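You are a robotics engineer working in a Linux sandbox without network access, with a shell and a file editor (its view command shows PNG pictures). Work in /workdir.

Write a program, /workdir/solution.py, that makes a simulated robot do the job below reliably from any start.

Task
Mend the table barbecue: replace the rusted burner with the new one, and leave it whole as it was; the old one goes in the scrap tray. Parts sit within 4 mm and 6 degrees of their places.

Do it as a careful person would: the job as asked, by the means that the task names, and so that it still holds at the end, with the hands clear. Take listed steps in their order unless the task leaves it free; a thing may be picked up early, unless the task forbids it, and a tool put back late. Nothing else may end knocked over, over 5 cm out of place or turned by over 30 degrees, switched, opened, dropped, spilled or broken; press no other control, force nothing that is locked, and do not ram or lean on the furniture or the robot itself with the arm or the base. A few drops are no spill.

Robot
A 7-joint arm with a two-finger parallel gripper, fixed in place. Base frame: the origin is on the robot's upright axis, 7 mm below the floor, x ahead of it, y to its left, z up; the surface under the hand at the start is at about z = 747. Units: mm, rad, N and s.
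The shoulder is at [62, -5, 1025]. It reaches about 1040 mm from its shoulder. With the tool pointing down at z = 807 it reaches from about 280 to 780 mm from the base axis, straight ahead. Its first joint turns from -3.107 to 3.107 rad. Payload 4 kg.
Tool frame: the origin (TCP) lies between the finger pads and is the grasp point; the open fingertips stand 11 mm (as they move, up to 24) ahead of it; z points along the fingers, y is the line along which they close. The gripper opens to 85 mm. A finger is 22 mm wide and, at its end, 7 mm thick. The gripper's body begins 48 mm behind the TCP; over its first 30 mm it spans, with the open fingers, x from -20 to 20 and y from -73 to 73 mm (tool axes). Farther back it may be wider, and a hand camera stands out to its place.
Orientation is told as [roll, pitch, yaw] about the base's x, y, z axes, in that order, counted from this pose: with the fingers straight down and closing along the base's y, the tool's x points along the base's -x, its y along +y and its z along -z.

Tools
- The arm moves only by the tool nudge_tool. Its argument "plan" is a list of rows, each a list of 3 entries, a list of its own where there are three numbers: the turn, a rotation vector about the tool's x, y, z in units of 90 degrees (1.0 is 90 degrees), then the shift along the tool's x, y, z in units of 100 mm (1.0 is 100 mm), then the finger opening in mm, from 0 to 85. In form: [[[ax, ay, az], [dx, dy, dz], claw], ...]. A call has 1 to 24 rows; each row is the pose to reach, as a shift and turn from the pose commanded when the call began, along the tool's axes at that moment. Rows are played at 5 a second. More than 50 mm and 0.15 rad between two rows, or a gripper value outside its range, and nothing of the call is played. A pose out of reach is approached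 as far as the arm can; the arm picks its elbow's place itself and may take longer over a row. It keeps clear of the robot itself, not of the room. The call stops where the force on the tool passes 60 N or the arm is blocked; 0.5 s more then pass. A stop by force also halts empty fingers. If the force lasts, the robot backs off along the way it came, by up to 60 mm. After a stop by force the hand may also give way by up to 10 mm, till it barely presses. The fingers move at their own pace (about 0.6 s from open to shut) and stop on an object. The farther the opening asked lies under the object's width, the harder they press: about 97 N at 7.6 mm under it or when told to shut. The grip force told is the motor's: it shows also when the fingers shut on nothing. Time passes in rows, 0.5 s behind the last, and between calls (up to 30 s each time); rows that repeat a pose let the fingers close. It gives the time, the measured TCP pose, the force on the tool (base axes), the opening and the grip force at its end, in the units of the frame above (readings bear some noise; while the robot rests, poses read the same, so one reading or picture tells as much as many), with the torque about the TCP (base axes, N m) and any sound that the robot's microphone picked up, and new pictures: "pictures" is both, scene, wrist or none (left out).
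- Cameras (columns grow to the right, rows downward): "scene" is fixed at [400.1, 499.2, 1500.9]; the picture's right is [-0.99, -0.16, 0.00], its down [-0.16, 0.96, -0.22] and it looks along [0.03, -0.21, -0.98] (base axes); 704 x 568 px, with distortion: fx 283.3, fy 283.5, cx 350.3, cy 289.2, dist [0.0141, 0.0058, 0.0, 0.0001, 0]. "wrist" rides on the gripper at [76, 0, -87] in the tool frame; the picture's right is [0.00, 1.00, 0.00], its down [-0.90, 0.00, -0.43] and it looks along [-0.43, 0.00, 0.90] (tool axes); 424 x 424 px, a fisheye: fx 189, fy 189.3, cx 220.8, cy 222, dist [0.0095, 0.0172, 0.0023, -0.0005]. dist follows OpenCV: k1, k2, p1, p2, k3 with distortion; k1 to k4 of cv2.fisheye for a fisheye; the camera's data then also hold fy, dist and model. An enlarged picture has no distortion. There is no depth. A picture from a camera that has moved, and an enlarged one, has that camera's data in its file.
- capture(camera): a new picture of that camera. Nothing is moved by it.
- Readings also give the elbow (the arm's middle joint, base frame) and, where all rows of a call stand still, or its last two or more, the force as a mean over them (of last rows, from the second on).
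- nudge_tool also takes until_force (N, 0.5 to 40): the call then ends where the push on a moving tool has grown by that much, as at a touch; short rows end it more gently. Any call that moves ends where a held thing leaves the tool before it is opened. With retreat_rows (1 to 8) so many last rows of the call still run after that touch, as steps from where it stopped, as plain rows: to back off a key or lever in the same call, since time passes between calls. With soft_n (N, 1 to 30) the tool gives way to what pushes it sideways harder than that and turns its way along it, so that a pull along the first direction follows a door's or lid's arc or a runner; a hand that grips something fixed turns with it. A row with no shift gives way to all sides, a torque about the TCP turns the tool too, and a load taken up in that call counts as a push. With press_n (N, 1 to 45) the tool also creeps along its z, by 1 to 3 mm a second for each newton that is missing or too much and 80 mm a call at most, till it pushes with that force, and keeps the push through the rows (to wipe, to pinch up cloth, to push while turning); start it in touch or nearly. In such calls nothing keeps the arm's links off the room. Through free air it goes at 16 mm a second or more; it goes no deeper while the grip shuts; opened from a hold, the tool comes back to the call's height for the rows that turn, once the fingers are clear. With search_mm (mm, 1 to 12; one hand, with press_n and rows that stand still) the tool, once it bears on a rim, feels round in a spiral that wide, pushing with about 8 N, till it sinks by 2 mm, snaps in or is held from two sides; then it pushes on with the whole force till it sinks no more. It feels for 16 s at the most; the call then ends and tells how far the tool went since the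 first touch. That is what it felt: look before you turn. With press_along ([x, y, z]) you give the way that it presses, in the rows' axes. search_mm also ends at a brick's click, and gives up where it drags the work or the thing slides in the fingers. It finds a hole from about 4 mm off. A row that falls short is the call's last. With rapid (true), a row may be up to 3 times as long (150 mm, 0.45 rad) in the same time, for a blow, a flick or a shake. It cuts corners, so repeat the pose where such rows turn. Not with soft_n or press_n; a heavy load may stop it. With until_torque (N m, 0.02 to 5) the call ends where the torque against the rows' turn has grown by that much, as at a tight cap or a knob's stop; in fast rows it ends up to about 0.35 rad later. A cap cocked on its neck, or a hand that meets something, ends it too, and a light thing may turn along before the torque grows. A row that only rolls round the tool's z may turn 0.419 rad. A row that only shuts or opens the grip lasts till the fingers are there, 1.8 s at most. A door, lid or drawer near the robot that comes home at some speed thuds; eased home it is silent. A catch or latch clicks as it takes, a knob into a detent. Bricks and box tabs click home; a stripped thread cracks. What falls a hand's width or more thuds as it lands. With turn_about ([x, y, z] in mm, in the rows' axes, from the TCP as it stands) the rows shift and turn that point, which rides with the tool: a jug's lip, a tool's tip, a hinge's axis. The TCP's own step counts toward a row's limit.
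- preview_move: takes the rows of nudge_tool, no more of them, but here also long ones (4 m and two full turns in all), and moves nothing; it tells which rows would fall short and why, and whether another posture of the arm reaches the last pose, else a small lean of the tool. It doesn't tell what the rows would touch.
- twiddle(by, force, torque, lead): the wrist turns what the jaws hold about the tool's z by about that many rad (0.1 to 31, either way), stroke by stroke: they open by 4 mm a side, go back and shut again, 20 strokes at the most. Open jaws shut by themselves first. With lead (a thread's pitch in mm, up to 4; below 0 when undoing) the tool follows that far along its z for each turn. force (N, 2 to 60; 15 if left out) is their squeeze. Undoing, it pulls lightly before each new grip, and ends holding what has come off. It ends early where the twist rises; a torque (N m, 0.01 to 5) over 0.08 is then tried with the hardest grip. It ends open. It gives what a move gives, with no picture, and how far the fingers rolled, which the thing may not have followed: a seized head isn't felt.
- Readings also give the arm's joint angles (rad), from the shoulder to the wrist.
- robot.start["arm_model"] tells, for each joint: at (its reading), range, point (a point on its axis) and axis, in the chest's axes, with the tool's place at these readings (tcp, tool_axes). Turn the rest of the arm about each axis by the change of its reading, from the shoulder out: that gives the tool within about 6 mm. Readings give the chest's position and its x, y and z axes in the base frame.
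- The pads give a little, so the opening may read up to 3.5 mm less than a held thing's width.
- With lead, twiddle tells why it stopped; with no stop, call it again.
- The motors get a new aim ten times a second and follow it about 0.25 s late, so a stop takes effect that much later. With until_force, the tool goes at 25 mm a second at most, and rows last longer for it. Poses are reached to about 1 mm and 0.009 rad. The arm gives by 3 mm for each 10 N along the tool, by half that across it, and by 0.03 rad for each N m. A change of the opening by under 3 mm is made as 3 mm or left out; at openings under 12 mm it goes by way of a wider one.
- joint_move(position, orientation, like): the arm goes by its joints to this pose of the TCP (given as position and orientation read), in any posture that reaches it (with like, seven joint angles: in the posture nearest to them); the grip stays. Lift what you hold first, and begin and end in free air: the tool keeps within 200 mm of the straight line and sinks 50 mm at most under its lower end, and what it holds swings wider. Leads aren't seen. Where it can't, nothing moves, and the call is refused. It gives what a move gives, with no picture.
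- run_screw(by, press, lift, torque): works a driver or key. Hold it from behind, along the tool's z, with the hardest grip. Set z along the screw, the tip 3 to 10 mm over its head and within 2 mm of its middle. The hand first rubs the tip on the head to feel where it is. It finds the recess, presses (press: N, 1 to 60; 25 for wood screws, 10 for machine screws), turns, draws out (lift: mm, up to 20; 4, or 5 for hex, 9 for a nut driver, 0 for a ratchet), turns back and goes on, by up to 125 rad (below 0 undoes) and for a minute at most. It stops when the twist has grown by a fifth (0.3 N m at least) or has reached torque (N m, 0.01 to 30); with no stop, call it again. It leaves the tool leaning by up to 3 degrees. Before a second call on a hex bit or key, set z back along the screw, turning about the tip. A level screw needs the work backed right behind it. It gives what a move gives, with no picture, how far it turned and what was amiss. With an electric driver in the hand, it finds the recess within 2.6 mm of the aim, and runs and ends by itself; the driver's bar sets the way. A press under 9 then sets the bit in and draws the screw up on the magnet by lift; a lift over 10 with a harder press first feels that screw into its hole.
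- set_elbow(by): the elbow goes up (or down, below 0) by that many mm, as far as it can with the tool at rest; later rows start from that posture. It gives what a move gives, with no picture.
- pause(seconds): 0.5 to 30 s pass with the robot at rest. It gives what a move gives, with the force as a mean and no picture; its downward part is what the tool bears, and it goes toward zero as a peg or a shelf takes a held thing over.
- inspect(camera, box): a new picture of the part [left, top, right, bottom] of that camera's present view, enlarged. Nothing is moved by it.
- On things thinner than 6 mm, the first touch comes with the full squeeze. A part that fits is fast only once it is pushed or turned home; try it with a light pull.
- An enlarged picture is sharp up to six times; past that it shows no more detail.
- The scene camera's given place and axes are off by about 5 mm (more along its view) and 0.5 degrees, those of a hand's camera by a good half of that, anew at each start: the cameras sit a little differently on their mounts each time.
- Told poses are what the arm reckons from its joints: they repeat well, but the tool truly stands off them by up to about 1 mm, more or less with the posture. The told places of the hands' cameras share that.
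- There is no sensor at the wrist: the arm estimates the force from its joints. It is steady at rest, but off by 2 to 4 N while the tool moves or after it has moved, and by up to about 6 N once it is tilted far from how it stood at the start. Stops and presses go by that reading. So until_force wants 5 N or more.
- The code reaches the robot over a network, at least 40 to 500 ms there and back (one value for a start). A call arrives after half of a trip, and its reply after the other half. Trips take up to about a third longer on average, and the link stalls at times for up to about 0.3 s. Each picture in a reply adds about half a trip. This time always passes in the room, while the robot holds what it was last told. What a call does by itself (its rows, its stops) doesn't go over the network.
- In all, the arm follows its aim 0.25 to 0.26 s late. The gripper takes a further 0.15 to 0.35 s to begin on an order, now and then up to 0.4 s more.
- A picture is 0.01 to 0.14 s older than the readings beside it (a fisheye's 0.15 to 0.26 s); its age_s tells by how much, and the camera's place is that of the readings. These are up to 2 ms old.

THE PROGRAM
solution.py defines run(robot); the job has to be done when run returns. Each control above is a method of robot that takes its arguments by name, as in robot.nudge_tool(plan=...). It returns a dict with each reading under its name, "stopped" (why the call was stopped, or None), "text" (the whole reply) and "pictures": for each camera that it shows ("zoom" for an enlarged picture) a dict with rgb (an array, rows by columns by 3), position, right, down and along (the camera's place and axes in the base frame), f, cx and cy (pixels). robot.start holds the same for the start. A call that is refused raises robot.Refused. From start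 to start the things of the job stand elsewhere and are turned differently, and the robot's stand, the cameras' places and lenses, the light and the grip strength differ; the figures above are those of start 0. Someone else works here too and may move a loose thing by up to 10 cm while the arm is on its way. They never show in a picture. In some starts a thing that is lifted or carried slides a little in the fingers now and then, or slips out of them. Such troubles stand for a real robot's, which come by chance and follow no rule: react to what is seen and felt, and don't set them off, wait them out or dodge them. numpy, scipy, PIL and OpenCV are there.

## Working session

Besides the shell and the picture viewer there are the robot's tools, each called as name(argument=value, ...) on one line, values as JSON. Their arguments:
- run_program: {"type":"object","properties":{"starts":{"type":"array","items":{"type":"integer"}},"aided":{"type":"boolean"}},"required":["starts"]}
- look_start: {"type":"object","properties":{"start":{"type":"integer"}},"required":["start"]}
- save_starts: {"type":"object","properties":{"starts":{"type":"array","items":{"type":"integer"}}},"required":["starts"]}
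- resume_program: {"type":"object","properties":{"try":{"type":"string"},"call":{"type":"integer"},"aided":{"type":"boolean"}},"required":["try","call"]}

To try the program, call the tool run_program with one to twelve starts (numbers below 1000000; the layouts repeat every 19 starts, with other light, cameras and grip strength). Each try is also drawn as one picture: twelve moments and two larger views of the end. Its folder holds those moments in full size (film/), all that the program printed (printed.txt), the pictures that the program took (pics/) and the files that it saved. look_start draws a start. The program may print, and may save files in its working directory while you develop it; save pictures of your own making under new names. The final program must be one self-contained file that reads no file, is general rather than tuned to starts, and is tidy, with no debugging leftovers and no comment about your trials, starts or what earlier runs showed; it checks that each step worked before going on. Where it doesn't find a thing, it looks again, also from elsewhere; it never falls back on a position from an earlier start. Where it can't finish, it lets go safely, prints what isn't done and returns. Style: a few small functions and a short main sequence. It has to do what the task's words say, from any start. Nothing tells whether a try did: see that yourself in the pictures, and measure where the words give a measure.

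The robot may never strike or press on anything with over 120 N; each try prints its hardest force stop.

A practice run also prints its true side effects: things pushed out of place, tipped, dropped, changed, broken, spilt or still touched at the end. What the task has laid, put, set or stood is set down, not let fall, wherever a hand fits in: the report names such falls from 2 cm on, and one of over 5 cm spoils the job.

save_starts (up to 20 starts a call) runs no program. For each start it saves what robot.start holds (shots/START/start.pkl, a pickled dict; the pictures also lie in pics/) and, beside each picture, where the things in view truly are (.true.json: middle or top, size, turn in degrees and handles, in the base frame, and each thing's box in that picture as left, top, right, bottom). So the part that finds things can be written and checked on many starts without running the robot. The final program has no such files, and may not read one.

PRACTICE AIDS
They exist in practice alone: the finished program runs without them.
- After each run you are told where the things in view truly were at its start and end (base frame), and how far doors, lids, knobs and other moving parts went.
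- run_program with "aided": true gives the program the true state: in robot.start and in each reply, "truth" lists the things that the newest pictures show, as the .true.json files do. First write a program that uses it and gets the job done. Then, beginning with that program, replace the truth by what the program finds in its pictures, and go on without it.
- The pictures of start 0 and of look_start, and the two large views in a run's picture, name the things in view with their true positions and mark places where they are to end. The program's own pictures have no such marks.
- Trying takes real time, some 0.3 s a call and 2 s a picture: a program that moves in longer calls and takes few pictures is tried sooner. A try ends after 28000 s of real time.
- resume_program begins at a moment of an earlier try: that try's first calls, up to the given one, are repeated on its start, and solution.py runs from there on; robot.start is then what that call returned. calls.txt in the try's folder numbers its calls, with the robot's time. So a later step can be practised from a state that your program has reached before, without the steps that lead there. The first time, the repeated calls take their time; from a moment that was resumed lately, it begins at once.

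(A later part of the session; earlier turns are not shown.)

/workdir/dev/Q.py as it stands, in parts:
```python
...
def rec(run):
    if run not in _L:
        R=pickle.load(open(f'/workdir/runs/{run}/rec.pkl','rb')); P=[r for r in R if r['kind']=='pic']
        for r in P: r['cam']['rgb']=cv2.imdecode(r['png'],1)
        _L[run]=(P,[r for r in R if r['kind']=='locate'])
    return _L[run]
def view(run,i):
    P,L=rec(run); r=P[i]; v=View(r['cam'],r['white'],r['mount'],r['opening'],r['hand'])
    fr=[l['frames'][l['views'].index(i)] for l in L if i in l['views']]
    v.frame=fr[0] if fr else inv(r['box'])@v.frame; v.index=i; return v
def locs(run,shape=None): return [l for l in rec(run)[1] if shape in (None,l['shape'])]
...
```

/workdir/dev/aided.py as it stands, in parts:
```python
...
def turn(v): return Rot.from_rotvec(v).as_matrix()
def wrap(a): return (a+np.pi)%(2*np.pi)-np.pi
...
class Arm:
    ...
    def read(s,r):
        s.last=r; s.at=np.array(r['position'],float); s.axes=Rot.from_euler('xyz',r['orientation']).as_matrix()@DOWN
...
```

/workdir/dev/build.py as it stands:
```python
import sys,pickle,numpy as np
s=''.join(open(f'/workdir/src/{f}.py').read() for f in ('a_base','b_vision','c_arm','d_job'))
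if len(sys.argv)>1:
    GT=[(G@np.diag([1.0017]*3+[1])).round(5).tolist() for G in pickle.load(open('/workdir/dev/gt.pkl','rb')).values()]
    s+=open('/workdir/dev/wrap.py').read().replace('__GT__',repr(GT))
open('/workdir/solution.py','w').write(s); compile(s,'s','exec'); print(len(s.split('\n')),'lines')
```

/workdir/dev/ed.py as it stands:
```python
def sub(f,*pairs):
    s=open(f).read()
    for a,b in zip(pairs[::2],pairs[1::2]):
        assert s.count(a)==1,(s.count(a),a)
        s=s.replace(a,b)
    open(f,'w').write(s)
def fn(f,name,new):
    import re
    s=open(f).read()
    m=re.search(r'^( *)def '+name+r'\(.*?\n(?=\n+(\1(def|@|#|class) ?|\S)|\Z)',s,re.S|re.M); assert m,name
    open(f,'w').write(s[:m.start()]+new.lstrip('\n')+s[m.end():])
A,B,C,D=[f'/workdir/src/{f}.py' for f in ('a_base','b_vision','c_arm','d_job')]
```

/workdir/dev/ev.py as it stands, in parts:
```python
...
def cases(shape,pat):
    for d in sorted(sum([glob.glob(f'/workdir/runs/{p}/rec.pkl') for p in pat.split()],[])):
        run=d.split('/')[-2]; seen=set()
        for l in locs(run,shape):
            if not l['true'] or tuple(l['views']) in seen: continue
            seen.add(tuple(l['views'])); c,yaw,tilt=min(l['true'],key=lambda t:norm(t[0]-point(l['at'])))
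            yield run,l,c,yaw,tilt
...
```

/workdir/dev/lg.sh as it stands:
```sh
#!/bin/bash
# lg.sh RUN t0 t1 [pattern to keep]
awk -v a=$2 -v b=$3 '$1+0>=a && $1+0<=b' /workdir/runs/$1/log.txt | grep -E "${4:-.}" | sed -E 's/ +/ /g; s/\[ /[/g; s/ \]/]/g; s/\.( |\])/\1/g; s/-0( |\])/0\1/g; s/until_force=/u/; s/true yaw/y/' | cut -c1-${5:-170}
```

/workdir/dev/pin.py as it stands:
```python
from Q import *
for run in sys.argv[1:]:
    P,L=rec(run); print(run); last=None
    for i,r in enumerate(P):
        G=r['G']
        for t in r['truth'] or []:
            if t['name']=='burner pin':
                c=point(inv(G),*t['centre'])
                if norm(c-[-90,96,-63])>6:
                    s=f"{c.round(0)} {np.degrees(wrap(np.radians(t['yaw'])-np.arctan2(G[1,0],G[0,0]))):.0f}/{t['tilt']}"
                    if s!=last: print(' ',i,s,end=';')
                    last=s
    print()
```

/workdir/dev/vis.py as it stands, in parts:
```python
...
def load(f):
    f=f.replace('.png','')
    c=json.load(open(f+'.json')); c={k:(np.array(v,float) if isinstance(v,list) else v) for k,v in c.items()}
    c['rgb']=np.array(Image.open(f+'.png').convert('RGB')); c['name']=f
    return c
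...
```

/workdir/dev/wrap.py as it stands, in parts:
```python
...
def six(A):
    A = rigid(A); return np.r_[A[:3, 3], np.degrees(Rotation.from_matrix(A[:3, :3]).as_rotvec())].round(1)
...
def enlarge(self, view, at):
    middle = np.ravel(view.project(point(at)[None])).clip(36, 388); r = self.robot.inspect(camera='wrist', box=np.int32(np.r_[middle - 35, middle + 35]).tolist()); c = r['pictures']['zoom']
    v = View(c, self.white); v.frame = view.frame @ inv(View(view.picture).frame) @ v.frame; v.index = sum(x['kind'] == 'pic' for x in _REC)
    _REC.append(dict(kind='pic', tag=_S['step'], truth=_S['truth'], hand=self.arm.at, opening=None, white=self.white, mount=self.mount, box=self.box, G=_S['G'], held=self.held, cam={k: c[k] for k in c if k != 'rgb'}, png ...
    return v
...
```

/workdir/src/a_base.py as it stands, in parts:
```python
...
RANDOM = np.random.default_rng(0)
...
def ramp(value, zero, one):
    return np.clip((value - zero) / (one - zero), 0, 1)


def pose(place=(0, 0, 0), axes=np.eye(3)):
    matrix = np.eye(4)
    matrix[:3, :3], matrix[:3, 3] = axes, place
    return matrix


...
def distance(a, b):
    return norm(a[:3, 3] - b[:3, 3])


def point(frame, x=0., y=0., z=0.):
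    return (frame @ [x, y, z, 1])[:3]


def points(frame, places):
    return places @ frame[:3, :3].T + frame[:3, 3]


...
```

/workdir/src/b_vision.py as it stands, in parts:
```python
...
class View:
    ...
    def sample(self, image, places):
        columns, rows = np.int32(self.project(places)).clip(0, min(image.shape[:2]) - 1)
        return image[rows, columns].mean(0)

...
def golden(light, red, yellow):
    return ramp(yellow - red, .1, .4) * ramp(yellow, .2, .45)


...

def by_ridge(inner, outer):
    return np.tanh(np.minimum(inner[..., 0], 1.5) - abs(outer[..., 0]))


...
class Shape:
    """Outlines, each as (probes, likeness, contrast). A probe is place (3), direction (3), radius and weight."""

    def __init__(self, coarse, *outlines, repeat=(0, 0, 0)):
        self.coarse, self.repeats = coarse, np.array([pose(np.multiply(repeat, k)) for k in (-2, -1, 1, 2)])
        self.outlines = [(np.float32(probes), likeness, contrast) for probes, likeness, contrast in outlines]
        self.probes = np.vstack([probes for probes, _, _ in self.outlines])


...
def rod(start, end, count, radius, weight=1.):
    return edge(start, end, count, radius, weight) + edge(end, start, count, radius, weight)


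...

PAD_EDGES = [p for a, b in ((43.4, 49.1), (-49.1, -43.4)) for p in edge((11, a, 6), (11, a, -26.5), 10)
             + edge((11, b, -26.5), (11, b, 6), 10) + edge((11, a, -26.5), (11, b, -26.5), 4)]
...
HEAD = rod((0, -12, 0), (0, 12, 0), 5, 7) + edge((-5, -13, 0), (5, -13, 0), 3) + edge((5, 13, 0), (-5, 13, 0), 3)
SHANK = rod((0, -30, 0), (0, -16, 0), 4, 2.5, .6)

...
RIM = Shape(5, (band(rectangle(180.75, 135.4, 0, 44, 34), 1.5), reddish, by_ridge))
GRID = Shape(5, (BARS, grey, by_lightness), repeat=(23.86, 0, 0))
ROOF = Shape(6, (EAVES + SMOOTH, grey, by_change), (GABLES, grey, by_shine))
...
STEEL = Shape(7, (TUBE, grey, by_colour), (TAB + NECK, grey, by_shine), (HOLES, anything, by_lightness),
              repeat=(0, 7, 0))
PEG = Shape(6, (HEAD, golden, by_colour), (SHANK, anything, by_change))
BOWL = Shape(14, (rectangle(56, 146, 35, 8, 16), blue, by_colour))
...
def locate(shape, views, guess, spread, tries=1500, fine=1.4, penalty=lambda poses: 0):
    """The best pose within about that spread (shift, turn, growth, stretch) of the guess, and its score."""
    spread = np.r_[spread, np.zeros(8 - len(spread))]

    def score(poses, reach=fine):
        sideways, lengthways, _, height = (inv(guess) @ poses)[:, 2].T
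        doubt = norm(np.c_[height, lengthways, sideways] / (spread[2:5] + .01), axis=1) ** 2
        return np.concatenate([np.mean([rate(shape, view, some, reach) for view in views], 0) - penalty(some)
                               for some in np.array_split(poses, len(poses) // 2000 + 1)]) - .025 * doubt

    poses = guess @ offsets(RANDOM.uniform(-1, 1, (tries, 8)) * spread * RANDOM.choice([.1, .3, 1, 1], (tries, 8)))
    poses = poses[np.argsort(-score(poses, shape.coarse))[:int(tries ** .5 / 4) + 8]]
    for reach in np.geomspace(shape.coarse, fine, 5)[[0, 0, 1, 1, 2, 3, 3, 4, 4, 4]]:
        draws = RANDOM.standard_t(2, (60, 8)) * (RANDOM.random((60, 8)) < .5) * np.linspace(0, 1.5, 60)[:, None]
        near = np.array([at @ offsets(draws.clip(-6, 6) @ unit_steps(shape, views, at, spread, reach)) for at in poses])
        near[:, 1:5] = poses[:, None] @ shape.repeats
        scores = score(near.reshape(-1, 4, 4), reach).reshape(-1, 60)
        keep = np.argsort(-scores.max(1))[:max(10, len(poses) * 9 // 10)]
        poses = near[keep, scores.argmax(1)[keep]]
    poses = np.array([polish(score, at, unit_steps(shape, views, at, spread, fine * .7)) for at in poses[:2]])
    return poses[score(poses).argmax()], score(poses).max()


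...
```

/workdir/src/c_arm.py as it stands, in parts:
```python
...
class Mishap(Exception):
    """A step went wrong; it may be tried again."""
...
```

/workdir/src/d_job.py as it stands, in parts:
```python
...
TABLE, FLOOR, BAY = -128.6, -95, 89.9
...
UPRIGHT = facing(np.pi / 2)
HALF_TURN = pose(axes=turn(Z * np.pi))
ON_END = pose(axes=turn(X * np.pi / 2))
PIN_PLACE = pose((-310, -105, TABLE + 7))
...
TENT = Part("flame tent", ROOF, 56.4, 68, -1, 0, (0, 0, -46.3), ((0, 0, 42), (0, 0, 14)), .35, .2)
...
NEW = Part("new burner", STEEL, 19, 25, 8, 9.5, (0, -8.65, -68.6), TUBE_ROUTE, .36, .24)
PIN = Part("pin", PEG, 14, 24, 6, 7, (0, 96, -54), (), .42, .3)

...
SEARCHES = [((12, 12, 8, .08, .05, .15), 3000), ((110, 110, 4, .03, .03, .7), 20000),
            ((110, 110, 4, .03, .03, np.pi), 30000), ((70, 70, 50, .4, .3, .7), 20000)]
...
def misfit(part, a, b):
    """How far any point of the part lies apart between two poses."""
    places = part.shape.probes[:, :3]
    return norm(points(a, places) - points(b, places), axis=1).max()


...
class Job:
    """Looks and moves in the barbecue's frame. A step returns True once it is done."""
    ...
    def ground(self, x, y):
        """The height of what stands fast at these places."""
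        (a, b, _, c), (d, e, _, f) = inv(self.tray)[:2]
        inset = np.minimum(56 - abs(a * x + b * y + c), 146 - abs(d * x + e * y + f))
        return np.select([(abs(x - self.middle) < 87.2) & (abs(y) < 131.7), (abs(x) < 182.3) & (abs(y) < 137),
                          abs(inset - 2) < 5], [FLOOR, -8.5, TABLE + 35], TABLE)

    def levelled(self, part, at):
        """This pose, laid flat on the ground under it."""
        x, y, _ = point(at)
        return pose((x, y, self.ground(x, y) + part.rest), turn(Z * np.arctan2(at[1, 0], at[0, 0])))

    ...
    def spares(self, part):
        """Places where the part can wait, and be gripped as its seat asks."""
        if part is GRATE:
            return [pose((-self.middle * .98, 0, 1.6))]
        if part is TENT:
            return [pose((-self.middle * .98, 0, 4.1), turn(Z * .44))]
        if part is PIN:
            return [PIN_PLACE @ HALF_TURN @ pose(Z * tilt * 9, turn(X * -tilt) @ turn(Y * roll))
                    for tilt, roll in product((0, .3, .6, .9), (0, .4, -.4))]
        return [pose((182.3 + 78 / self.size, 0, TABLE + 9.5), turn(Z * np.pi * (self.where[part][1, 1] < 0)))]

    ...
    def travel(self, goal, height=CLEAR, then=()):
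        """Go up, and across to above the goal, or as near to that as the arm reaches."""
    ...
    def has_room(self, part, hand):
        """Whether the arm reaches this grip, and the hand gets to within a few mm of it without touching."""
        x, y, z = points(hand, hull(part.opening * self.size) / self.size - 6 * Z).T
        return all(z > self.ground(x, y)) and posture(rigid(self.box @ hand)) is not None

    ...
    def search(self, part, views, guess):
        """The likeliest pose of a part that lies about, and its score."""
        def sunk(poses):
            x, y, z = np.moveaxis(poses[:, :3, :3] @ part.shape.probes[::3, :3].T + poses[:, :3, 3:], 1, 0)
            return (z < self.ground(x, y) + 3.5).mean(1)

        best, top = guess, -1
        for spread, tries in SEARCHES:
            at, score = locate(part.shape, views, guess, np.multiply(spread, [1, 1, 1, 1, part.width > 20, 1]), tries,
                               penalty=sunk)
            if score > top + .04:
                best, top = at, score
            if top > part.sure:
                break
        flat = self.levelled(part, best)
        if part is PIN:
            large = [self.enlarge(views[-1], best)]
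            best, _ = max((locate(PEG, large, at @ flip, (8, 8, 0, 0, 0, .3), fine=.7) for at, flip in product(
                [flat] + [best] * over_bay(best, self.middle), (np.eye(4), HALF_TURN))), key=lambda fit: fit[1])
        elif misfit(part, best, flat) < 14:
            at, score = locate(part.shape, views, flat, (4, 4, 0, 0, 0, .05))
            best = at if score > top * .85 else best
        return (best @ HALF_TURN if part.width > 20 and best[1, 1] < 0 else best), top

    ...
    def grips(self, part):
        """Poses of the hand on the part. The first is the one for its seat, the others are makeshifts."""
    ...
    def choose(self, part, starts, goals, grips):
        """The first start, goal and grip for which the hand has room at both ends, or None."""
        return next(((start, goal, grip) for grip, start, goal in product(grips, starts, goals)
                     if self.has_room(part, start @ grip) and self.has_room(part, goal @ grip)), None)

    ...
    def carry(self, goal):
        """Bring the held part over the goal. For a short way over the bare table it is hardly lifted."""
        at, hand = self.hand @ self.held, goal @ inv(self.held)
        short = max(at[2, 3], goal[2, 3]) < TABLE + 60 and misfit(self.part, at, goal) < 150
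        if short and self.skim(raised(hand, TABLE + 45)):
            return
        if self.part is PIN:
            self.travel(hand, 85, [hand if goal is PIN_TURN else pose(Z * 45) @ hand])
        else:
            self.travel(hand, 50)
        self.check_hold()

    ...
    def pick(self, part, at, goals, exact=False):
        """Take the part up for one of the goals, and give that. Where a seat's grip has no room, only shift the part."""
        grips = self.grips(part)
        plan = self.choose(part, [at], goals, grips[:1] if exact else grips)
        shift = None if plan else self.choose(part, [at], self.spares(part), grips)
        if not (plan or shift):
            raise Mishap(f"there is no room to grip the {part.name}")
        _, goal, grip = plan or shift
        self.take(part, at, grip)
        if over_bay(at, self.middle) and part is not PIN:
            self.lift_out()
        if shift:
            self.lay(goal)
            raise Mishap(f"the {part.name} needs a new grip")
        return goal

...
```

```bash
cd /workdir && bash dev/lg.sh 026_start0 410 420 . 170; python3 dev/pin.py 026_start10 026_start13; bash dev/lg.sh 026_start10 346 480 "PEG|u6|MISHAP|released| o [0-9]\.| o 1[0-9]\." 150 | cut -c1-130;  bash dev/lg.sh 026_start13 260 296 "PEG|u6|MISHAP" 130; bash dev/lg.sh 026_start0 420 440 ROOF 130
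```

```text
 411.1 > [-88.7 -0.9 46.8 0.1 0.2 25] F [-2 1 -2] M [-0.2 -0.3 0] o 62.4 u10 
 413.0 > [-88.5 -0.3 28.3 0.2 0.2 25.6] F [-1 0 1] M [0.1 -0.2 0] o 62.4 u6 
 414.6 > [-88.6 -0.3 28 0.3 0.2 25.6] F [-2 0 1] M [0 -0.3 0] o 52.1 
 414.6 ROOF [40] 1500 0.20 [-89.8 1.6 2.6 0.3 0.1 25.5] ERR [-1.1 2.3 -1.4] y 26.1 tilt 0 0.1s
 417.9 > [88.3 -2.7 50.4 0.2 0 0.5] F [-1 3 0] M [-0.2 -0.3 0] o 42.3 STOP stopped in row 9: the held thing left the tool; the commanded pose is now the measured one 
 417.9 STOP stopped in row 9: the held thing left the tool; the commande
 417.9 MISHAP fit flame tent : the part slipped out
026_start10
  13 [ 89.  96. -63.] 0/0;  35 [-309.  -94. -122.] -180/90;  38 [-398. -148. -122.] 52/90;  44 [-305.  -98. -122.] 179/90;  47 [-310.  -97. -122.] -10/90;  50 [-303.  -97. -122.] 179/90;  53 [-311.  -96. -122.] -8/90;  56 [-318.  -93. -122.] -13/90;  59 [-326.  -90. -122.] -21/90;  62 [-334.  -86. -122.] 152/90;  65 [-339.  -83. -122.] 144/90;  68 [-345.  -78. -122.] 136/90;
026_start13
  13 [ 90.  96. -63.] -0/0;  31 [-312.  -94. -122.] 180/90;  34 [-406.  -81. -122.] 27/90;  40 [ 89.  96. -36.] 134/1;  41 [ 90.  96. -63.] 134/0;
 355.0 PEG [35, 36] 3000 0.38 [-315.8 -103.7 -119.9 0.2 0.1 174.9] ERR [-5.7 -1 1.9] y -179.6 tilt 90 0.2s
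 355.0 PEG [35, 36] 20000 0.37 [-315.5 -103.7 -121.4 0.1 0 174.9] ERR [-5.5 -1 0.4] y -179.6 tilt 90 0.2s
 355.0 PEG [35, 36] 30000 0.37 [-315.6 -103.7 -121.3 0.1 0 174.9] ERR [-5.5 -1 0.5] y -179.6 tilt 90 0.2s
 355.0 PEG [35, 36] 20000 0.38 [-314 -103.4 -108.5 0 -14 -178.7] ERR [-4.9 -0.8 11.9] y -179.6 tilt 90 0.2s
 355.0 PEG [37] 1500 0.28 [-314.5 -101.5 -121.6 0 0 179.4] ERR [-5.2 1.2 0.2] y -179.6 tilt 90 0.1s
 355.0 PEG [37] 1500 0.35 [-322 -80.8 -121.6 0 0 10.1] ERR [-11.2 4 0.2] y -179.6 tilt 90 0.0s
 372.5 > [-322.2 -80.6 -103.5 -0.1 0 10] F [0 1 2] M [-0.1 -0.1 0] o 5.5 
 372.5 MISHAP fit_pin : the fingers missed the pin
 383.6 PEG [38, 39] 3000 0.04 [-322.1 -91 -121.6 0 0 14.6] ERR [78.1 48.7 0.2] y 52.4 tilt 90 0.2s
 383.6 PEG [38, 39] 20000 0.18 [-395.3 -148.6 -120.9 0.1 0 59.8] ERR [10.4 -4.8 0.9] y 52.4 tilt 90 0.2s
 383.6 PEG [38, 39] 30000 0.30 [-398.8 -154.6 -121.1 -0.1 0 -136.9] ERR [-7 0.3 0.7] y 52.4 tilt 90 0.3s
 383.6 PEG [38, 39] 20000 0.21 [-393.5 -146.6 -100.6 -5.7 -2.7 51.4] ERR [11.3 -3.9 22.1] y 52.4 tilt 90 0.2s
 383.6 PEG [40] 1500 0.23 [-399.7 -155.4 -121.6 0 0 -140.1] ERR [-7.6 -0.2 0.2] y 52.4 tilt 90 0.1s
 383.6 PEG [40] 1500 0.33 [-403.3 -135.6 -121.6 0 0 40.9] ERR [0.4 6 0.2] y 52.4 tilt 90 0.0s
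 391.9 PEG [41, 42] 3000 0.20 [-395.2 -149.4 -121.1 0 0.1 56.8] ERR [10.2 -6 0.7] y 52.4 tilt 90 0.2s
 391.9 PEG [41, 42] 20000 0.20 [-395.1 -149.4 -121.4 0 0 57] ERR [10.3 -6 0.4] y 52.4 tilt 90 0.2s
 391.9 PEG [41, 42] 30000 0.36 [-394.3 -150.3 -121.2 0.1 -0.1 -123.2] ERR [-3.9 3 0.6] y 52.4 tilt 90 0.2s
 391.9 PEG [41, 42] 20000 0.20 [-398 -149.5 -104.5 -6.2 -2.8 47.9] ERR [6.5 -7.1 18.3] y 52.4 tilt 90 0.2s
 391.9 PEG [43] 1500 0.24 [-394.1 -149.3 -121.6 0 0 -118.8] ERR [-4.1 3.4 0.2] y 52.4 tilt 90 0.1s
 391.9 PEG [43] 1500 0.35 [-403.5 -136 -121.6 0 0 42.1] ERR [0.4 5.7 0.2] y 52.4 tilt 90 0.0s
 413.9 > [-407.5 -137.7 -97.6 0.2 0.2 42.5] F [0 0 2] M [0 -0.1 0] o 14.5 
 415.9 > [-403.4 -135.7 -103.1 0.1 0.2 42.1] F [1 1 2] M [-0.1 0 0] o 14.5 u6 
 417.1 > [-403.3 -135.9 -103.1 0.2 0.2 42.1] F [1 0 2] M [-0.1 0 0] o 14.0 
 418.3 > [-403.6 -135.9 -83.1 0.1 0.3 42.1] F [0 0 0] M [0.1 -0.3 0] o 14.0 
 423.5 > [-309.6 -104.8 -83.8 0.2 0.3 179.8] F [2 1 1] M [-0.1 0.1 0.2] o 14.0 u12 
 424.9 > [-309.9 -105.2 -92.7 0.4 0.5 -179.8] F [0 1 2] M [-0.1 -0.1 0.3] o 14.0 u8 
 427.3 > [-310.5 -105.2 -103 0.4 0.5 -179.8] F [3 1 2] M [-0.1 0.2 0.2] o 14.0 STOP u5 
 428.3 > [-310.5 -105 -103 0.2 0.4 -179.8] F [3 1 1] M [-0.1 0.2 0.2] o 14.0 
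 431.2 released
 431.2 MISHAP fit_pin : the pin needs a new grip
 451.0 PEG [44, 45] 3000 0.21 [-312.5 -88.4 -122.7 0.3 0.4 -175.2] ERR [-8 18.2 -0.9] y 179.4 tilt 90 0.2s
 451.0 PEG [44, 45] 20000 0.21 [-312.6 -88.3 -121.8 0.4 0.5 -175.1] ERR [-8.1 18.4 0] y 179.4 tilt 90 0.2s
 451.0 PEG [44, 45] 30000 0.39 [-312.4 -87.7 -121.8 0.3 -0.3 5.8] ERR [-6.3 1 -0.1] y 179.4 tilt 90 0.2s
 451.0 PEG [44, 45] 20000 0.23 [-311.5 -86.9 -106 -0.4 -2.2 177.8] ERR [-6 19.7 16.1] y 179.4 tilt 90 0.2s
 451.0 PEG [46] 1500 0.29 [-310.3 -88.8 -121.6 0 0 -0.6] ERR [-5.2 -0.2 0.2] y 179.4 tilt 90 0.1s
 451.0 PEG [46] 1500 0.36 [-317.2 -104.8 -121.6 0 0 169.7] ERR [-10.3 1.8 0.2] y 179.4 tilt 90 0.0s
 476.4 > [-319.8 -119.8 -102.6 -6.1 -65.1 157.2] F [0 1 4] M [-0.3 0.1 0] o 4.8 
 476.4 MISHAP fit_pin : the fingers missed the pin
 271.3 PEG [31, 32] 3000 0.45 [-311.6 -104.8 -118.8 -0.2 -0.1 -177.5] ERR [-0.4 -1.6 3.2] y 179.9 tilt 90 0.2s
 271.3 PEG [33] 1500 0.49 [-313.3 -102.8 -121.6 0 0 179.9] ERR [-1.7 0.4 0.5] y 179.9 tilt 90 0.1s
 271.3 PEG [33] 1500 0.33 [-312.1 -103.9 -121.6 0 0 -1.2] ERR [-0.7 -18.7 0.5] y 179.9 tilt 90 0.0s
 294.9 MISHAP fit_pin : the fingers missed the pin
 427.2 ROOF [41, 42] 3000 0.16 [66.1 22.8 -48.3 -1.6 -0.1 -9.2] ERR [46.9 28.3 46.8] y 179.1 tilt 159 0.3s
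 427.2 ROOF [41, 42] 20000 0.22 [40.1 20.8 -49.8 0.3 -0.1 -1.9] ERR [20.8 25.9 45.4] y 179.1 tilt 159 0.7s
 427.2 ROOF [41, 42] 30000 0.22 [40.1 20.8 -49.8 0.3 -0.1 -1.9] ERR [20.7 25.9 45.4] y 179.1 tilt 159 0.9s
 427.2 ROOF [41, 42] 20000 0.31 [150.8 1 -16.2 0.2 -1.7 -0.2] ERR [131.2 6.1 79] y 179.1 tilt 159 0.7s
```

```bash
cd /workdir && python3 dev/Q.py "026_start10:36,37,43 026_start13:33 026_start0:41,42 026_start14:26,27" 4 1; grep CAL runs/026*/log.txt; bash dev/lg.sh 026_start14 200 215 STEEL 130
```

```text
runs/026_start0/log.txt:  38.3 CAL [-1.6 -0.5 -0.6  0.   0.   0.3] -0.40% mount [ 0.3  2.   2.2 -0.1  0.2 -0.4]
runs/026_start10/log.txt:  36.8 CAL [ 0.2  0.5 -0.1  0.   0.   0.1] -0.79% mount [ 1.4  0.7  4.   0.1  0.2 -0.4]
runs/026_start13/log.txt:  36.2 CAL [-1.4  0.1 -0.7  0.   0.  -0. ] -0.31% mount [ 0.6 -0.4 -1.7 -0.1  0.1 -0.5]
runs/026_start14/log.txt:  32.1 CAL [ 0.5 -0.1 -0.2  0.   0.   0.2] -0.40% mount [-1.3  4.   5.   0.   0.2  0.2]
 209.4 STEEL [23, 24] 3000 0.41 [230 -65.2 -118.6 0.9 -0.1 -6.7] ERR [1.5 0.5 1.3] y -6.2 tilt 0 0.3s
 209.4 STEEL [23, 24] 1500 0.41 [229.9 -65.1 -119.1 0 0 -6.6] ERR [1.4 0.6 0.8] y -6.2 tilt 0 0.2s
 214.1 STEEL [25, 26] 3000 0.47 [229.8 -65.2 -121.4 0.5 0 -6.4] ERR [1.3 0.5 -1.6] y -6.2 tilt 0 0.3s
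 214.1 STEEL [25, 26] 1500 0.46 [230.1 -65.6 -119.1 0 0 -6.4] ERR [1.6 0.1 0.8] y -6.2 tilt 0 0.2s
```

View /workdir/pics/a.png

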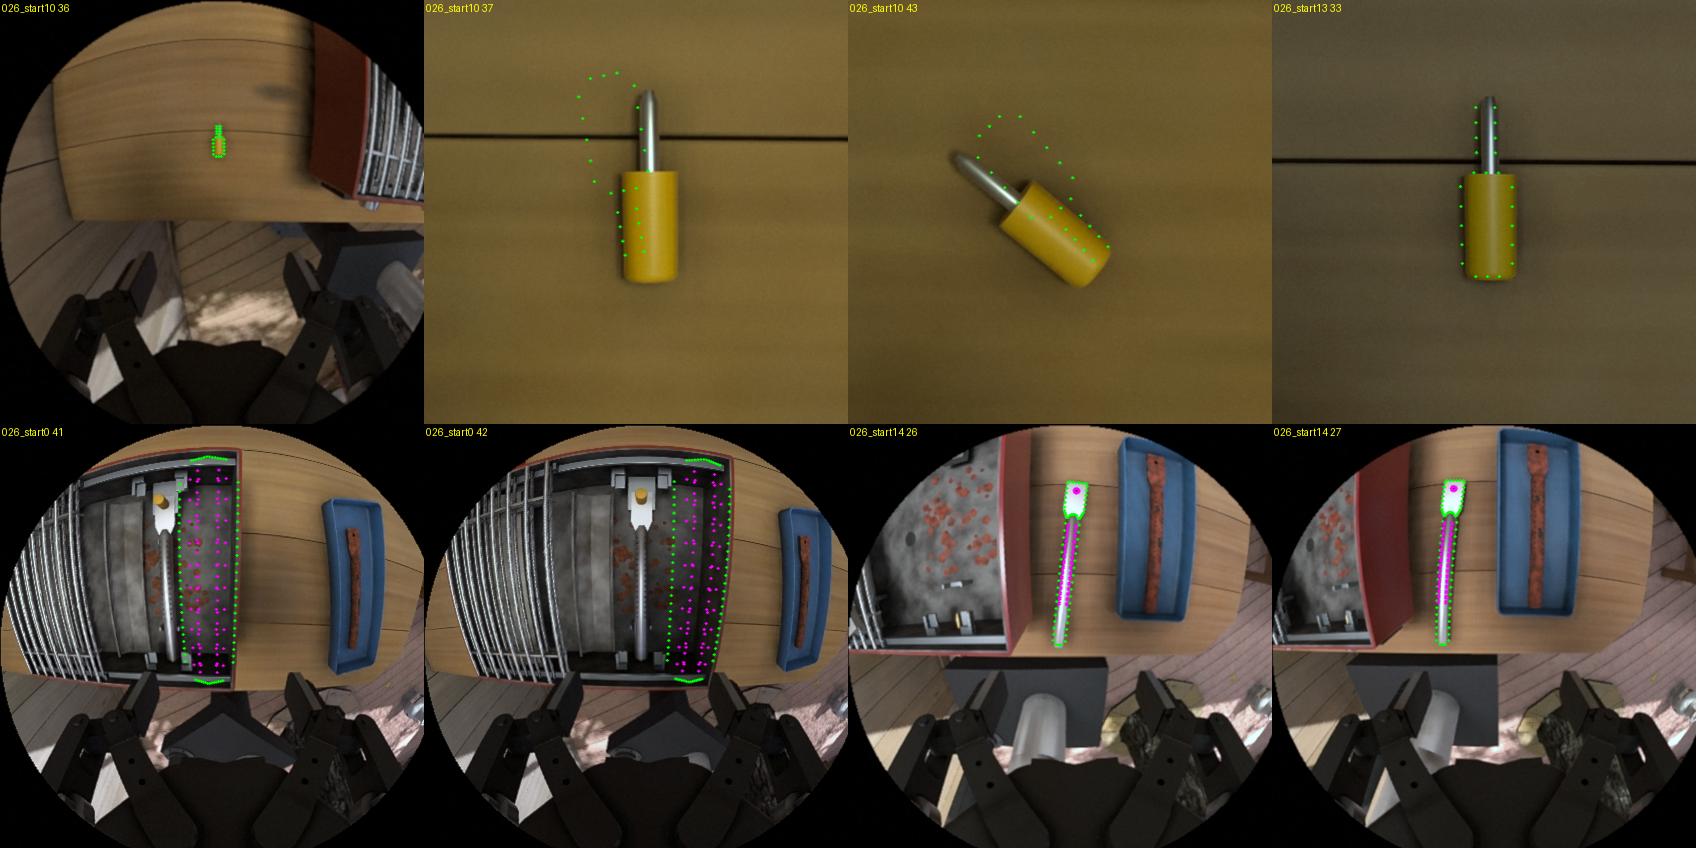

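```bash
cd /workdir/dev && cat > slides.py <<'E'
from Q import *
from collections import Counter
N=Counter()
for d in sorted(glob.glob('/workdir/runs/0*/rec.pkl')):
    run=d.split('/')[-2]
    if int(run[:3])<int(sys.argv[1]): continue
    R=[r for r in pickle.load(open(d,'rb')) if isinstance(r,dict) and r.get('truth')]
    prev=None
    for r in R:
        H=r.get('hand'); o=r.get('opening')
        if H is None or o is None:
            if run[:3]=='021' and prev is None: print(r.keys()); break
            continue
        cur=None
        for t in r['truth']:
            w={'wire grate':28.9,'flame tent':56.4,'burner':19,'rusted burner':19,'burner pin':14}.get(t['name'])
            if w and .88<o/w<1.1:
                c=point(inv(H),*t['centre'])
                if norm(c-[0,0,20])<30 and abs(c[1])<4: cur=(t['name'],c,t['tilt'],r['tag'],o,H)
        if cur and prev and cur[0]==prev[0] and abs(cur[4]-prev[4])<1.5:
            N[cur[0]]+=int(distance(cur[5],prev[5]))
            if norm(cur[1]-prev[1])>2.3 or (cur[0]!='burner pin' and abs(cur[2]-prev[2])>3): print(run,cur[0],prev[3],'->',cur[3],(cur[1]-prev[1]).round(1),prev[2],cur[2])
        prev=cur
print(N)
E
python3 slides.py 18; grep -il "left the tool\|slipped" ../runs/0[12]*/printed.txt | cut -d/ -f3 | tr '\n' ' '; grep -h -i -B1 "left the tool\|slipped" ../runs/01[4-9]*/printed.txt ../runs/02[01]*/printed.txt | cut -c1-150
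```

```text
dict_keys(['tag', 'truth', 'at', 'axes', 'opening', 'TB', 'yaw', 's', 'cam', 'png'])
dict_keys(['tag', 'truth', 'at', 'axes', 'opening', 'TB', 'yaw', 's', 'cam', 'png'])
dict_keys(['tag', 'truth', 'at', 'axes', 'opening', 'TB', 'yaw', 's', 'cam', 'png'])
dict_keys(['tag', 'truth', 'at', 'axes', 'opening', 'TB', 'yaw', 's', 'cam', 'png'])
022_start0 flame tent take_off flame tent -> take_off flame tent [-0.2  0.1  2.2] 3 9
022_start0 burner pin draw_pin -> draw_pin [-2.3 -3.2  0.8] 0 96
023_start0 burner pin fit_pin -> fit_pin [ 2.   2.8 -0.7] 90 1
023_start2 burner pin draw_pin -> draw_pin [-4.3  0.5 -0.1] 2 1
023_start2 burner fit new burner -> fit new burner [-0.6 -0.6 -0.9] 0 4
023_start2 burner pin fit_pin -> fit_pin [-1.6  0.3 -1.7] 7 106
024_start0 burner pin draw_pin -> draw_pin [-4.2 -3.9  1.5] 1 92
024_start1 wire grate take_off grate -> take_off grate [-0.2 -0.3  4.4] 0 0
025_start0 burner pin draw_pin -> draw_pin [-3.9 -3.3  2. ] 0 92
025_start0 burner pin fit_pin -> fit_pin [ 2.1  2.5 -0.7] 90 0
025_start0 burner pin fit_pin -> fit_pin [-2.2 -3.1 -0.1] 0 100
025_start2 burner pin draw_pin -> draw_pin [-2.3  0.8  0.2] 0 92
026_start10 rusted burner scrap -> scrap [-0.3  2.4 -1.3] 1 1
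Counter({'burner pin': 12895, 'rusted burner': 6098, 'burner': 4159, 'flame tent': 3655, 'wire grate': 3568})
014_start0 018_start0 019_start0 019_start5 020_start1 022_start0 022_start2 023_start0 023_start1 023_start2 023_start5 024_start0 024_start2 025_start0 025_start1 025_start5 026_start0 free 111.5 [ 90.   1. -19.] F [-2. -0. -2.] M [ 0.1 -0.3 -0. ] o 17.6  inhand [-1.  1. 16.] tilt 1 yaw 0 B [ 91.   0. -36.]
STOP 113.5 stopped in row 4: the held thing left the tool; the commanded pose is now the measured one
--
took drag 151.1 [230.  34. -87.] F [ 1.  1. 11.] M [-0.1  0.   0.1] o 0.0  inhand [-2.  0. 32.] tilt 0 yaw 3 B [ 217.   32. -119.]
STOP 153.0 stopped in row 2: the held thing left the tool; the commanded pose is now the measured one
--
at tent2 283.8 [-91.  -0.  14.] F [-1.  1.  1.] M [-0.1 -0.1 -0. ] o 60.8 S 
STOP 286.0 stopped in row 1: the held thing left the tool; the commanded pose is now the measured one
--
MOVED grate2 [107.  -3.  -4.] 8
STOP 288.9 stopped in row 1: the held thing left the tool; the commanded pose is 
--
  File "solution.py", line 121, in retry
    robot.pause(seconds=1); t=log('slipped',name); a.move(a.p+UP*20); say('SLIP',f.__name__,loc(a.at).round(0),t and (loc(t['centre']).round(0),t['til
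--
  File "solution.py", line 42, in move
    if 'left the tool' in s.last['stopped']: raise Slip()
--
parked 90
STOP 120.9 stopped in row 4: the held thing left the tool; the commanded pose is 
--
parked 90
STOP 184.9 stopped in row 4: the held thing left the tool; the commanded pose is 
--
probes 1 wiggles 2
STOP 198.6 stopped in row 1: the held thing left the tool; the commanded pose is 
```

```bash
cd /workdir/dev && cat > t9.py <<'E'
from Q import *
def feat(l,r,y): return l
for d in sorted(glob.glob('/workdir/runs/02[2-9]*/rec.pkl')):
    run=d.split('/')[-2]
    ls=[l for l in locs(run,'PEG') if l['true'] and len(l['views'])==2 and norm(point(l['at'],y=-9)-l['true'][0][0])<8]
    if not ls: continue
    l=ls[0]; v=view(run,l['views'][-1]); out=[]
    for p in (0,0,5),(0,-22,2),(18,0,-7),(0,24,-7):
        r,g,b=np.log(v.sample(v.rgb,points(l['at'],np.array([p])+RANDOM.uniform(-1,1,(20,3))))+6); out.append(np.array([(r+g+b)/3,r-g,g-b]))
    print(run,*out)
v=view('026_start10',37)
for p in (228,225),(224,150),(221,115),(100,225),(195,225):
    r,g,b=np.log(v.rgb[p[1],p[0]]+6); print(np.array([(r+g+b)/3,r-g,g-b]),end='')
E
python3 t9.py; cat ev.py
```

```text
022_start2 [4.77 0.26 0.83] [4.87 0.07 0.03] [4.42 0.25 0.24] [4.55 0.24 0.25]
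023_start0 [4.8  0.25 0.94] [4.76 0.06 0.07] [4.5  0.23 0.34] [4.53 0.23 0.4 ]
023_start1 [4.77 0.2  0.77] [4.78 0.06 0.04] [4.51 0.21 0.23] [4.47 0.23 0.26]
023_start2 [4.81 0.26 0.81] [5.01 0.05 0.01] [4.47 0.25 0.24] [4.58 0.25 0.26]
023_start5 [4.89 0.2  0.69] [4.9  0.05 0.01] [4.39 0.24 0.3 ] [4.49 0.25 0.34]
024_start2 [4.83 0.25 0.8 ] [4.88 0.06 0.04] [4.33 0.26 0.23] [4.49 0.27 0.26]
025_start0 [4.76 0.24 0.88] [4.78 0.06 0.07] [4.49 0.23 0.34] [4.58 0.21 0.36]
025_start1 [5.   0.19 0.63] [4.88 0.05 0.03] [4.65 0.22 0.23] [4.71 0.24 0.24]
025_start2 [4.94 0.25 0.74] [4.86 0.07 0.04] [4.59 0.24 0.22] [4.7  0.26 0.23]
025_start5 [4.66 0.23 1.12] [4.75 0.06 0.05] [4.46 0.23 0.32] [4.54 0.24 0.34]
026_start0 [4.89 0.23 0.87] [4.82 0.03 0.07] [4.44 0.24 0.41] [4.62 0.24 0.39]
026_start10 [4.57 0.24 1.21] [ 4.88 -0.    0.03] [4.48 0.24 0.48] [4.52 0.24 0.47]
026_start13 [4.79 0.23 1.05] [5.08 0.02 0.03] [4.46 0.26 0.36] [4.58 0.24 0.36]
[4.89 0.14 0.81][ 5.2  -0.08  0.07][4.5  0.01 0.18][4.45 0.19 0.62][3.7  0.21 0.76]from Q import *
# ev.py SHAPE glob [v]
OFF={'GRID':(0,0,-4.2),'ROOF':(0,0,11),'PEG':(0,-9,0),'KNOB':(0,-9,0)}
def cases(shape,pat):
    for d in sorted(sum([glob.glob(f'/workdir/runs/{p}/rec.pkl') for p in pat.split()],[])):
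        run=d.split('/')[-2]; seen=set()
        for l in locs(run,shape):
            if not l['true'] or tuple(l['views']) in seen: continue
            seen.add(tuple(l['views'])); c,yaw,tilt=min(l['true'],key=lambda t:norm(t[0]-point(l['at'])))
            yield run,l,c,yaw,tilt
def evaluate(name,shape,pat,verbose=False,fine=1.4):
    groups={}; rng=np.random.default_rng(0)
    for run,l,c,yaw,tilt in cases(name,pat):
        if tilt>1: continue
        G=pose(c,turn(Z*np.radians(yaw)))@pose(-np.array(OFF.get(name,(0,0,0)))); V=[view(run,i) for i in l['views']]
        sp=np.r_[l['spread'],np.zeros(8-len(l['spread']))]
        T,q=locate(shape,V,G@offsets((rng.uniform(-.2,.2,8)*sp)[None])[0],sp,3000 if len(V)>1 else 1500,fine)
        key=('find' if len(V)>1 else 'hand', 'stack' if c[0]<0 else 'table' if c[0]>182 else 'bay', 'high' if c[2]>20 else 'low'); e=six(inv(G)@T)
        groups.setdefault(key,[]).append(np.r_[e,q])
        if verbose and (norm(e[:3])>verbose): print('  ',run,l['views'],key,e,round(q,2))
    for k,E in sorted(groups.items()):
        E=np.array(E); print(*k,len(E),'mean',E.mean(0)[:6].round(1),'sd',E.std(0)[:6].round(1),'score',E[:,6].min().round(2),E[:,6].mean().round(2))
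if __name__=='__main__': evaluate(sys.argv[1],globals()[sys.argv[1]],sys.argv[2],float(sys.argv[3]) if len(sys.argv)>3 else 0)
```

```bash
cd /workdir/dev && python3 - <<'E'
from ed import *
sub(B,"    return ramp(yellow - red, .1, .4) * ramp(yellow, .2, .45)","    return np.maximum(yellow - red, 0) * np.exp(light - 4.6) * 2",
'''def by_ridge(''','''def by_step(inner, outer):
    return np.tanh(inner[..., 0] - outer[..., 0])


def by_ridge(''',
"PEG = Shape(6, (HEAD, golden, by_colour), (SHANK, anything, by_change))","PEG = Shape(6, (HEAD, golden, by_step), (SHANK, grey, by_shine))",
"SHANK = rod((0, -30, 0), (0, -16, 0), 4, 2.5, .6)","SHANK = rod((0, -30, 0), (0, -16, 0), 4, 2.3)")
E
cat > t9.py <<'E'
from ev import *
for run,l,c,yaw,tilt in cases('PEG','02[2-6]*'):
    if abs(tilt-90)>2: continue
    G=pose(c,turn(Z*np.radians(yaw))); V=[view(run,i) for i in l['views']]
    if len(V)==1: fits=[locate(PEG,V,G@f@pose(Y*9),(8,8,0,0,0,.3),fine=.7) for f in (np.eye(4),HALF_TURN)]
    else: fits=[locate(PEG,V,pose((*RANDOM.uniform(-90,90,2),0))@G@HALF_TURN,*SEARCHES[2]),locate(PEG,V,pose(Y*200)@G,(110,60,4,0,0,3),20000)]
    T,q=max(fits,key=lambda f:f[1])
    print(run[1:3]+run[9:],len(V),(point(T,y=-9)-c)[:2].round().astype(int),round(np.degrees(wrap(2*(np.arctan2(T[1,0],T[0,0])-np.radians(yaw)))/2)),*[f'{f[1]:.2f}'[1:] for f in fits],end='; ')
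E
python3 t9.py
```

```text
222 2 [0 0] -1 .63 .02; 222 2 [0 0] 1 .65 .02; 222 2 [-1 -1] -1 .63 .02; 222 2 [-1  0] 25 .59 .02; 222 2 [-2 -1] -11 .28 .14; 222 2 [  6 -59] 4 .21 .16; 230 2 [-3  1] 0 .68 .02; 230 2 [-1  1] -1 .69 .02; 230 2 [-1  2] 0 .58 .02; 230 2 [-2  1] 1 .60 .02; 230 2 [-1  2] 0 .65 .02; 230 2 [-1  1] 0 .58 .02; 230 2 [-1  1] 0 .58 .01; 230 2 [-1  1] 0 .59 .02; 231 2 [-2 -3] 0 .55 .01; 231 2 [-2 -2] -1 .50 .01; 231 2 [-1 -2] 0 .55 .01; 231 2 [-1  0] 0 .34 .13; 231 2 [0 0] 0 .50 .14; 231 2 [-1  0] 1 .48 .14; 231 2 [-1  0] 1 .49 .13; 231 2 [0 0] 1 .50 .13; 231 2 [-1  0] 0 .44 .13; 231 2 [-1  0] 1 .50 .14; 232 2 [-1 -1] 0 .65 .01; 232 2 [-1  0] 0 .62 .02; 232 2 [-1  0] -1 .60 .01; 235 2 [ 1 -1] 0 .65 .03; 235 2 [ 1 -1] 0 .66 .03; 235 2 [ 0 -1] 0 .67 .03; 235 2 [1 0] 1 .65 .03; 235 2 [ 1 -1] 0 .51 .03; 235 2 [0 0] 0 .66 .03; 235 2 [-126 -103] 51 .17 0.00; 235 2 [-110  -49] 64 .07 0.00; 235 2 [-184  -74] 56 .22 0.00; 235 2 [-54 211] 34 0.00 0.00; 235 2 [-28 220] 18 0.00 0.00; 235 2 [-207    4] 40 .23 0.00; 235 2 [ -79 -169] 44 .16 0.00; 235 2 [ -35 -207] 50 .15 0.00; 235 2 [-231  -25] 40 .26 0.00; 235 2 [-182  -47] 56 .18 0.00; 235 2 [-209 -108] 39 .21 0.00; 235 2 [-182 -198] 46 .15 0.00; 235 2 [-210    7] 45 .26 0.00; 235 2 [ -82 -156] 36 .14 0.00; 240 2 [-2  9] 0 .64 .02; 242 2 [0 0] 0 .67 .02; 250 2 [-2  0] 0 .65 .02; 250 2 [-3  1] 0 .60 .02; 250 2 [-3  2] 1 .45 .02; 250 2 [-3  2] 0 .56 .01; 250 2 [-3  2] 1 .51 .02; 250 2 [-3  2] 1 .48 .01; 250 2 [-3  2] 0 .52 .02; 250 2 [-3  2] 1 .53 .02; 250 2 [-3  2] 1 .50 .01; 251 2 [-1  0] 0 .58 .01; 251 2 [-1  1] 1 .38 0.00; 251 2 [ 11 -11] 1 .37 .15; 251 2 [-1  0] 1 .38 .13; 251 2 [-1  1] 1 .38 .14; 251 2 [0 0] 0 .38 .16; 251 2 [-1  1] 0 .39 .15; 251 2 [-1  0] 1 .37 .18; 251 2 [0 0] 0 .39 .13; 252 2 [-1  0] 0 .68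 .02; 252 2 [-1  0] 0 .63 .02; 255 2 [3 0] 1 .63 .03; 255 2 [ 2 -1] 1 .63 .03; 255 2 [ 2 -1] 1 .64 .03; 255 2 [ 2 -1] 1 .67 .03; 255 2 [ 3 -1] 1 .67 .03; 255 2 [3 0] 0 .64 .02; 255 2 [ 3 -1] 0 .65 .03; 255 2 [ 2 -1] 0 .62 .03; 260 2 [-3  0] 0 .63 .02; 260 1 [-3  0] 2 .67 .51; 2610 2 [-4 -1] 1 .66 .02; 2610 1 [-4  0] 2 .76 .61; 2610 2 [-5  0] -2 .48 .01; 2610 1 [-5  1] -4 .50 .63; 2610 2 [-4  1] -1 .66 .01; 2610 1 [-5  0] 1 .58 .73; 2610 2 [-4  2] -2 .69 .02; 2610 1 [-4  1] -3 .60 .75; 2610 2 [-4  2] -1 .64 .02; 2610 1 [-4  1] -1 .73 .58; 2610 2 [-4  2] -1 .69 .02; 2610 1 [-4  0] -3 .61 .76; 2610 2 [-4  2] 0 .68 .02; 2610 1 [-4  1] -1 .76 .61; 2610 2 [-4  2] 0 .71 .02; 2610 1 [-5  1] -2 .74 .59; 2610 2 [-4  1] 0 .71 .02; 2610 1 [-4  0] -2 .76 .60; 2610 2 [-4  2] 0 .65 .02; 2610 1 [-4  1] -2 .60 .75; 2610 2 [-5  2] 0 .67 .02; 2610 1 [-5  1] -1 .61 .76; 2613 2 [-1  0] 0 .71 .01; 2613 1 [0 0] 0 .78 .57; 2613 2 [-2  0] -1 .53 .01; 2613 1 [-2  0] 0 .51 .64; 2613 2 [-2  1] -1 .54 .55; 2613 1 [-2  1] -2 .55 .68; 
```

```bash
cd /workdir/dev && python3 - <<'E'
from ed import *
import re
sub(B,'''    """Outlines, each as (probes, likeness, contrast). A probe is place (3), direction (3), radius and weight."""

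    def __init__(self, coarse, *outlines, repeat=(0, 0, 0)):
        self.coarse, self.repeats = coarse, np.array([pose(np.multiply(repeat, k)) for k in (-2, -1, 1, 2)])
''','''    """Outlines, each as (probes, likeness, contrast), and the offsets at which they look much the same.

    A probe is place (3), direction (3), radius and weight.
    """

    def __init__(self, coarse, *outlines, twins=(np.eye(4),)):
        self.coarse, self.twins = coarse, np.array(twins)
''',"repeat=(23.86, 0, 0))","twins=[pose(X * 23.86 * k) for k in (-2, -1, 1, 2)])",
"repeat=(0, 7, 0))","twins=[pose(Y * 7 * k) for k in (-2, -1, 1, 2)] + [HALF_TURN])",
"(SHANK, grey, by_shine))","(SHANK, grey, by_shine), twins=[HALF_TURN])",
"near[:, 1:5] = poses[:, None] @ shape.repeats","near[:, 1:1 + len(shape.twins)] = poses[:, None] @ shape.twins",
"PAD_EDGES = [","HALF_TURN = pose(axes=turn(Z * np.pi))\nPAD_EDGES = [")
s=open(D).read()
s=re.sub(r"    def enlarge.*?return large\n\n","",s,flags=re.S)
s=re.sub(r"        if part is PIN:\n            large.*?        elif misfit","        if misfit",s,flags=re.S)
open(D,'w').write(s)
sub(D,"HALF_TURN = pose(axes=turn(Z * np.pi))\n","","(), .42, .3)","(), .5, .3)",
"        if misfit(part, best, flat) < 14:","        if misfit(part, best, flat) < 14 or part is PIN:",
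"return [pose((-self.middle * .98, 0, 4.1), turn(Z * .44))]","return [pose((-self.middle * 1.05, 0, 4.1), turn(Z * .55))]",
'''        return [pose((182.3 + 78 / self.size, 0, TABLE + 9.5), turn(Z * np.pi * (self.where[part][1, 1] < 0)))]''',
'''        heading = turn(Z * np.pi * (self.where[part][1, 1] < 0))
        places = [pose((182.3 + gap / self.size, y, TABLE + 9.5), heading) for gap in (80, 76, 72) for y in (0, 50, -50)]
        return [at for at in places if self.has_room(part, at @ self.grips(part)[0]) and not self.sunk(part, at[None])]''',
'''        def sunk(poses):
            x, y, z = np.moveaxis(poses[:, :3, :3] @ part.shape.probes[::3, :3].T + poses[:, :3, 3:], 1, 0)
            return (z < self.ground(x, y) + 3.5).mean(1)

''','',"penalty=sunk)","penalty=lambda poses: self.sunk(part, poses))",
'''    def levelled(''','''    def sunk(self, part, poses):
        """For each pose, the share of the part that would be in the ground."""
        x, y, z = np.moveaxis(poses[:, :3, :3] @ part.shape.probes[::3, :3].T + poses[:, :3, 3:], 1, 0)
        return (z < self.ground(x, y) + 3.5).mean(1)

    def levelled(''',
'''        if self.part is PIN:
            self.travel(hand, 85,''','''        if self.part is TENT and distance(at, goal) > 120:
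            askew = pose(X * self.middle, self.spares(TENT)[0][:3, :3])  # so it bridges the gap beside the burner
            self.travel(askew @ inv(self.held), 45)
        if self.part is PIN:
            self.travel(hand, 85,''',"self.travel(hand, 50)","self.travel(hand, 45)",
'''        if not (plan or shift):
            raise Mishap(f"there is no room to grip the {part.name}")
        _, goal, grip = plan or shift
''','''        plan = plan or shift or part is not PIN and self.choose(part, [at], goals, grips)
        if not plan:
            raise Mishap(f"there is no room to grip the {part.name}")
        _, goal, grip = plan
''')
s=open('wrap.py').read()
s=re.sub(r"def enlarge.*?Job.enlarge = enlarge\n","",s,flags=re.S); open('wrap.py','w').write(s)
E
cat > t8.py <<'E'
from Q import *
GT={n:G@np.diag([1.0017]*3+[1]) for n,G in pickle.load(open('/workdir/dev/gt.pkl','rb')).items()}
class R: pass
r=R(); r.start=pickle.load(open(f'/workdir/shots/14/start.pkl','rb')); j=Job(r); j.box=GT[14]; j.tray=locs('026_start14','BOWL')[-1]['at']; at=j.where[NEW]=locs('026_start14','STEEL')[-1]['at']
g=j.grips(NEW); print([six(s)[:2] for s in j.spares(NEW)]); print([six(k@inv(pose(axes=UPRIGHT)))[[1,4]] for k in g if j.has_room(NEW,at@k)])
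p=j.choose(NEW,[at],j.spares(NEW),g); print(p and (six(p[1]),six(p[2]@inv(pose(axes=UPRIGHT)))))
E
python3 t8.py; cd ..; python3 dev/build.py dev
```

```text
[array([256.9,   0. ]), array([256.9,  50. ]), array([256.9, -50. ]), array([253.2,   0. ]), array([253.2,  50. ]), array([253.2, -50. ]), array([249.5,   0. ]), array([249.5,  50. ]), array([249.5, -50. ])]
[array([40. , 10.3]), array([ 0. , 13.8]), array([40. , 13.8]), array([ 0. , 17.2]), array([40. , 17.2]), array([-40. ,  17.2]), array([ 0. , 20.6]), array([40. , 20.6]), array([-40. ,  20.6]), array([ 0. , 24.1]), array([40. , 24.1]), array([-40. ,  24.1])]
(array([ 253.2,    0. , -119.1,    0. ,    0. ,    0. ]), array([ 2.6, 40. , 14.1,  0. , 10.3,  0. ]))
1086 lines
```

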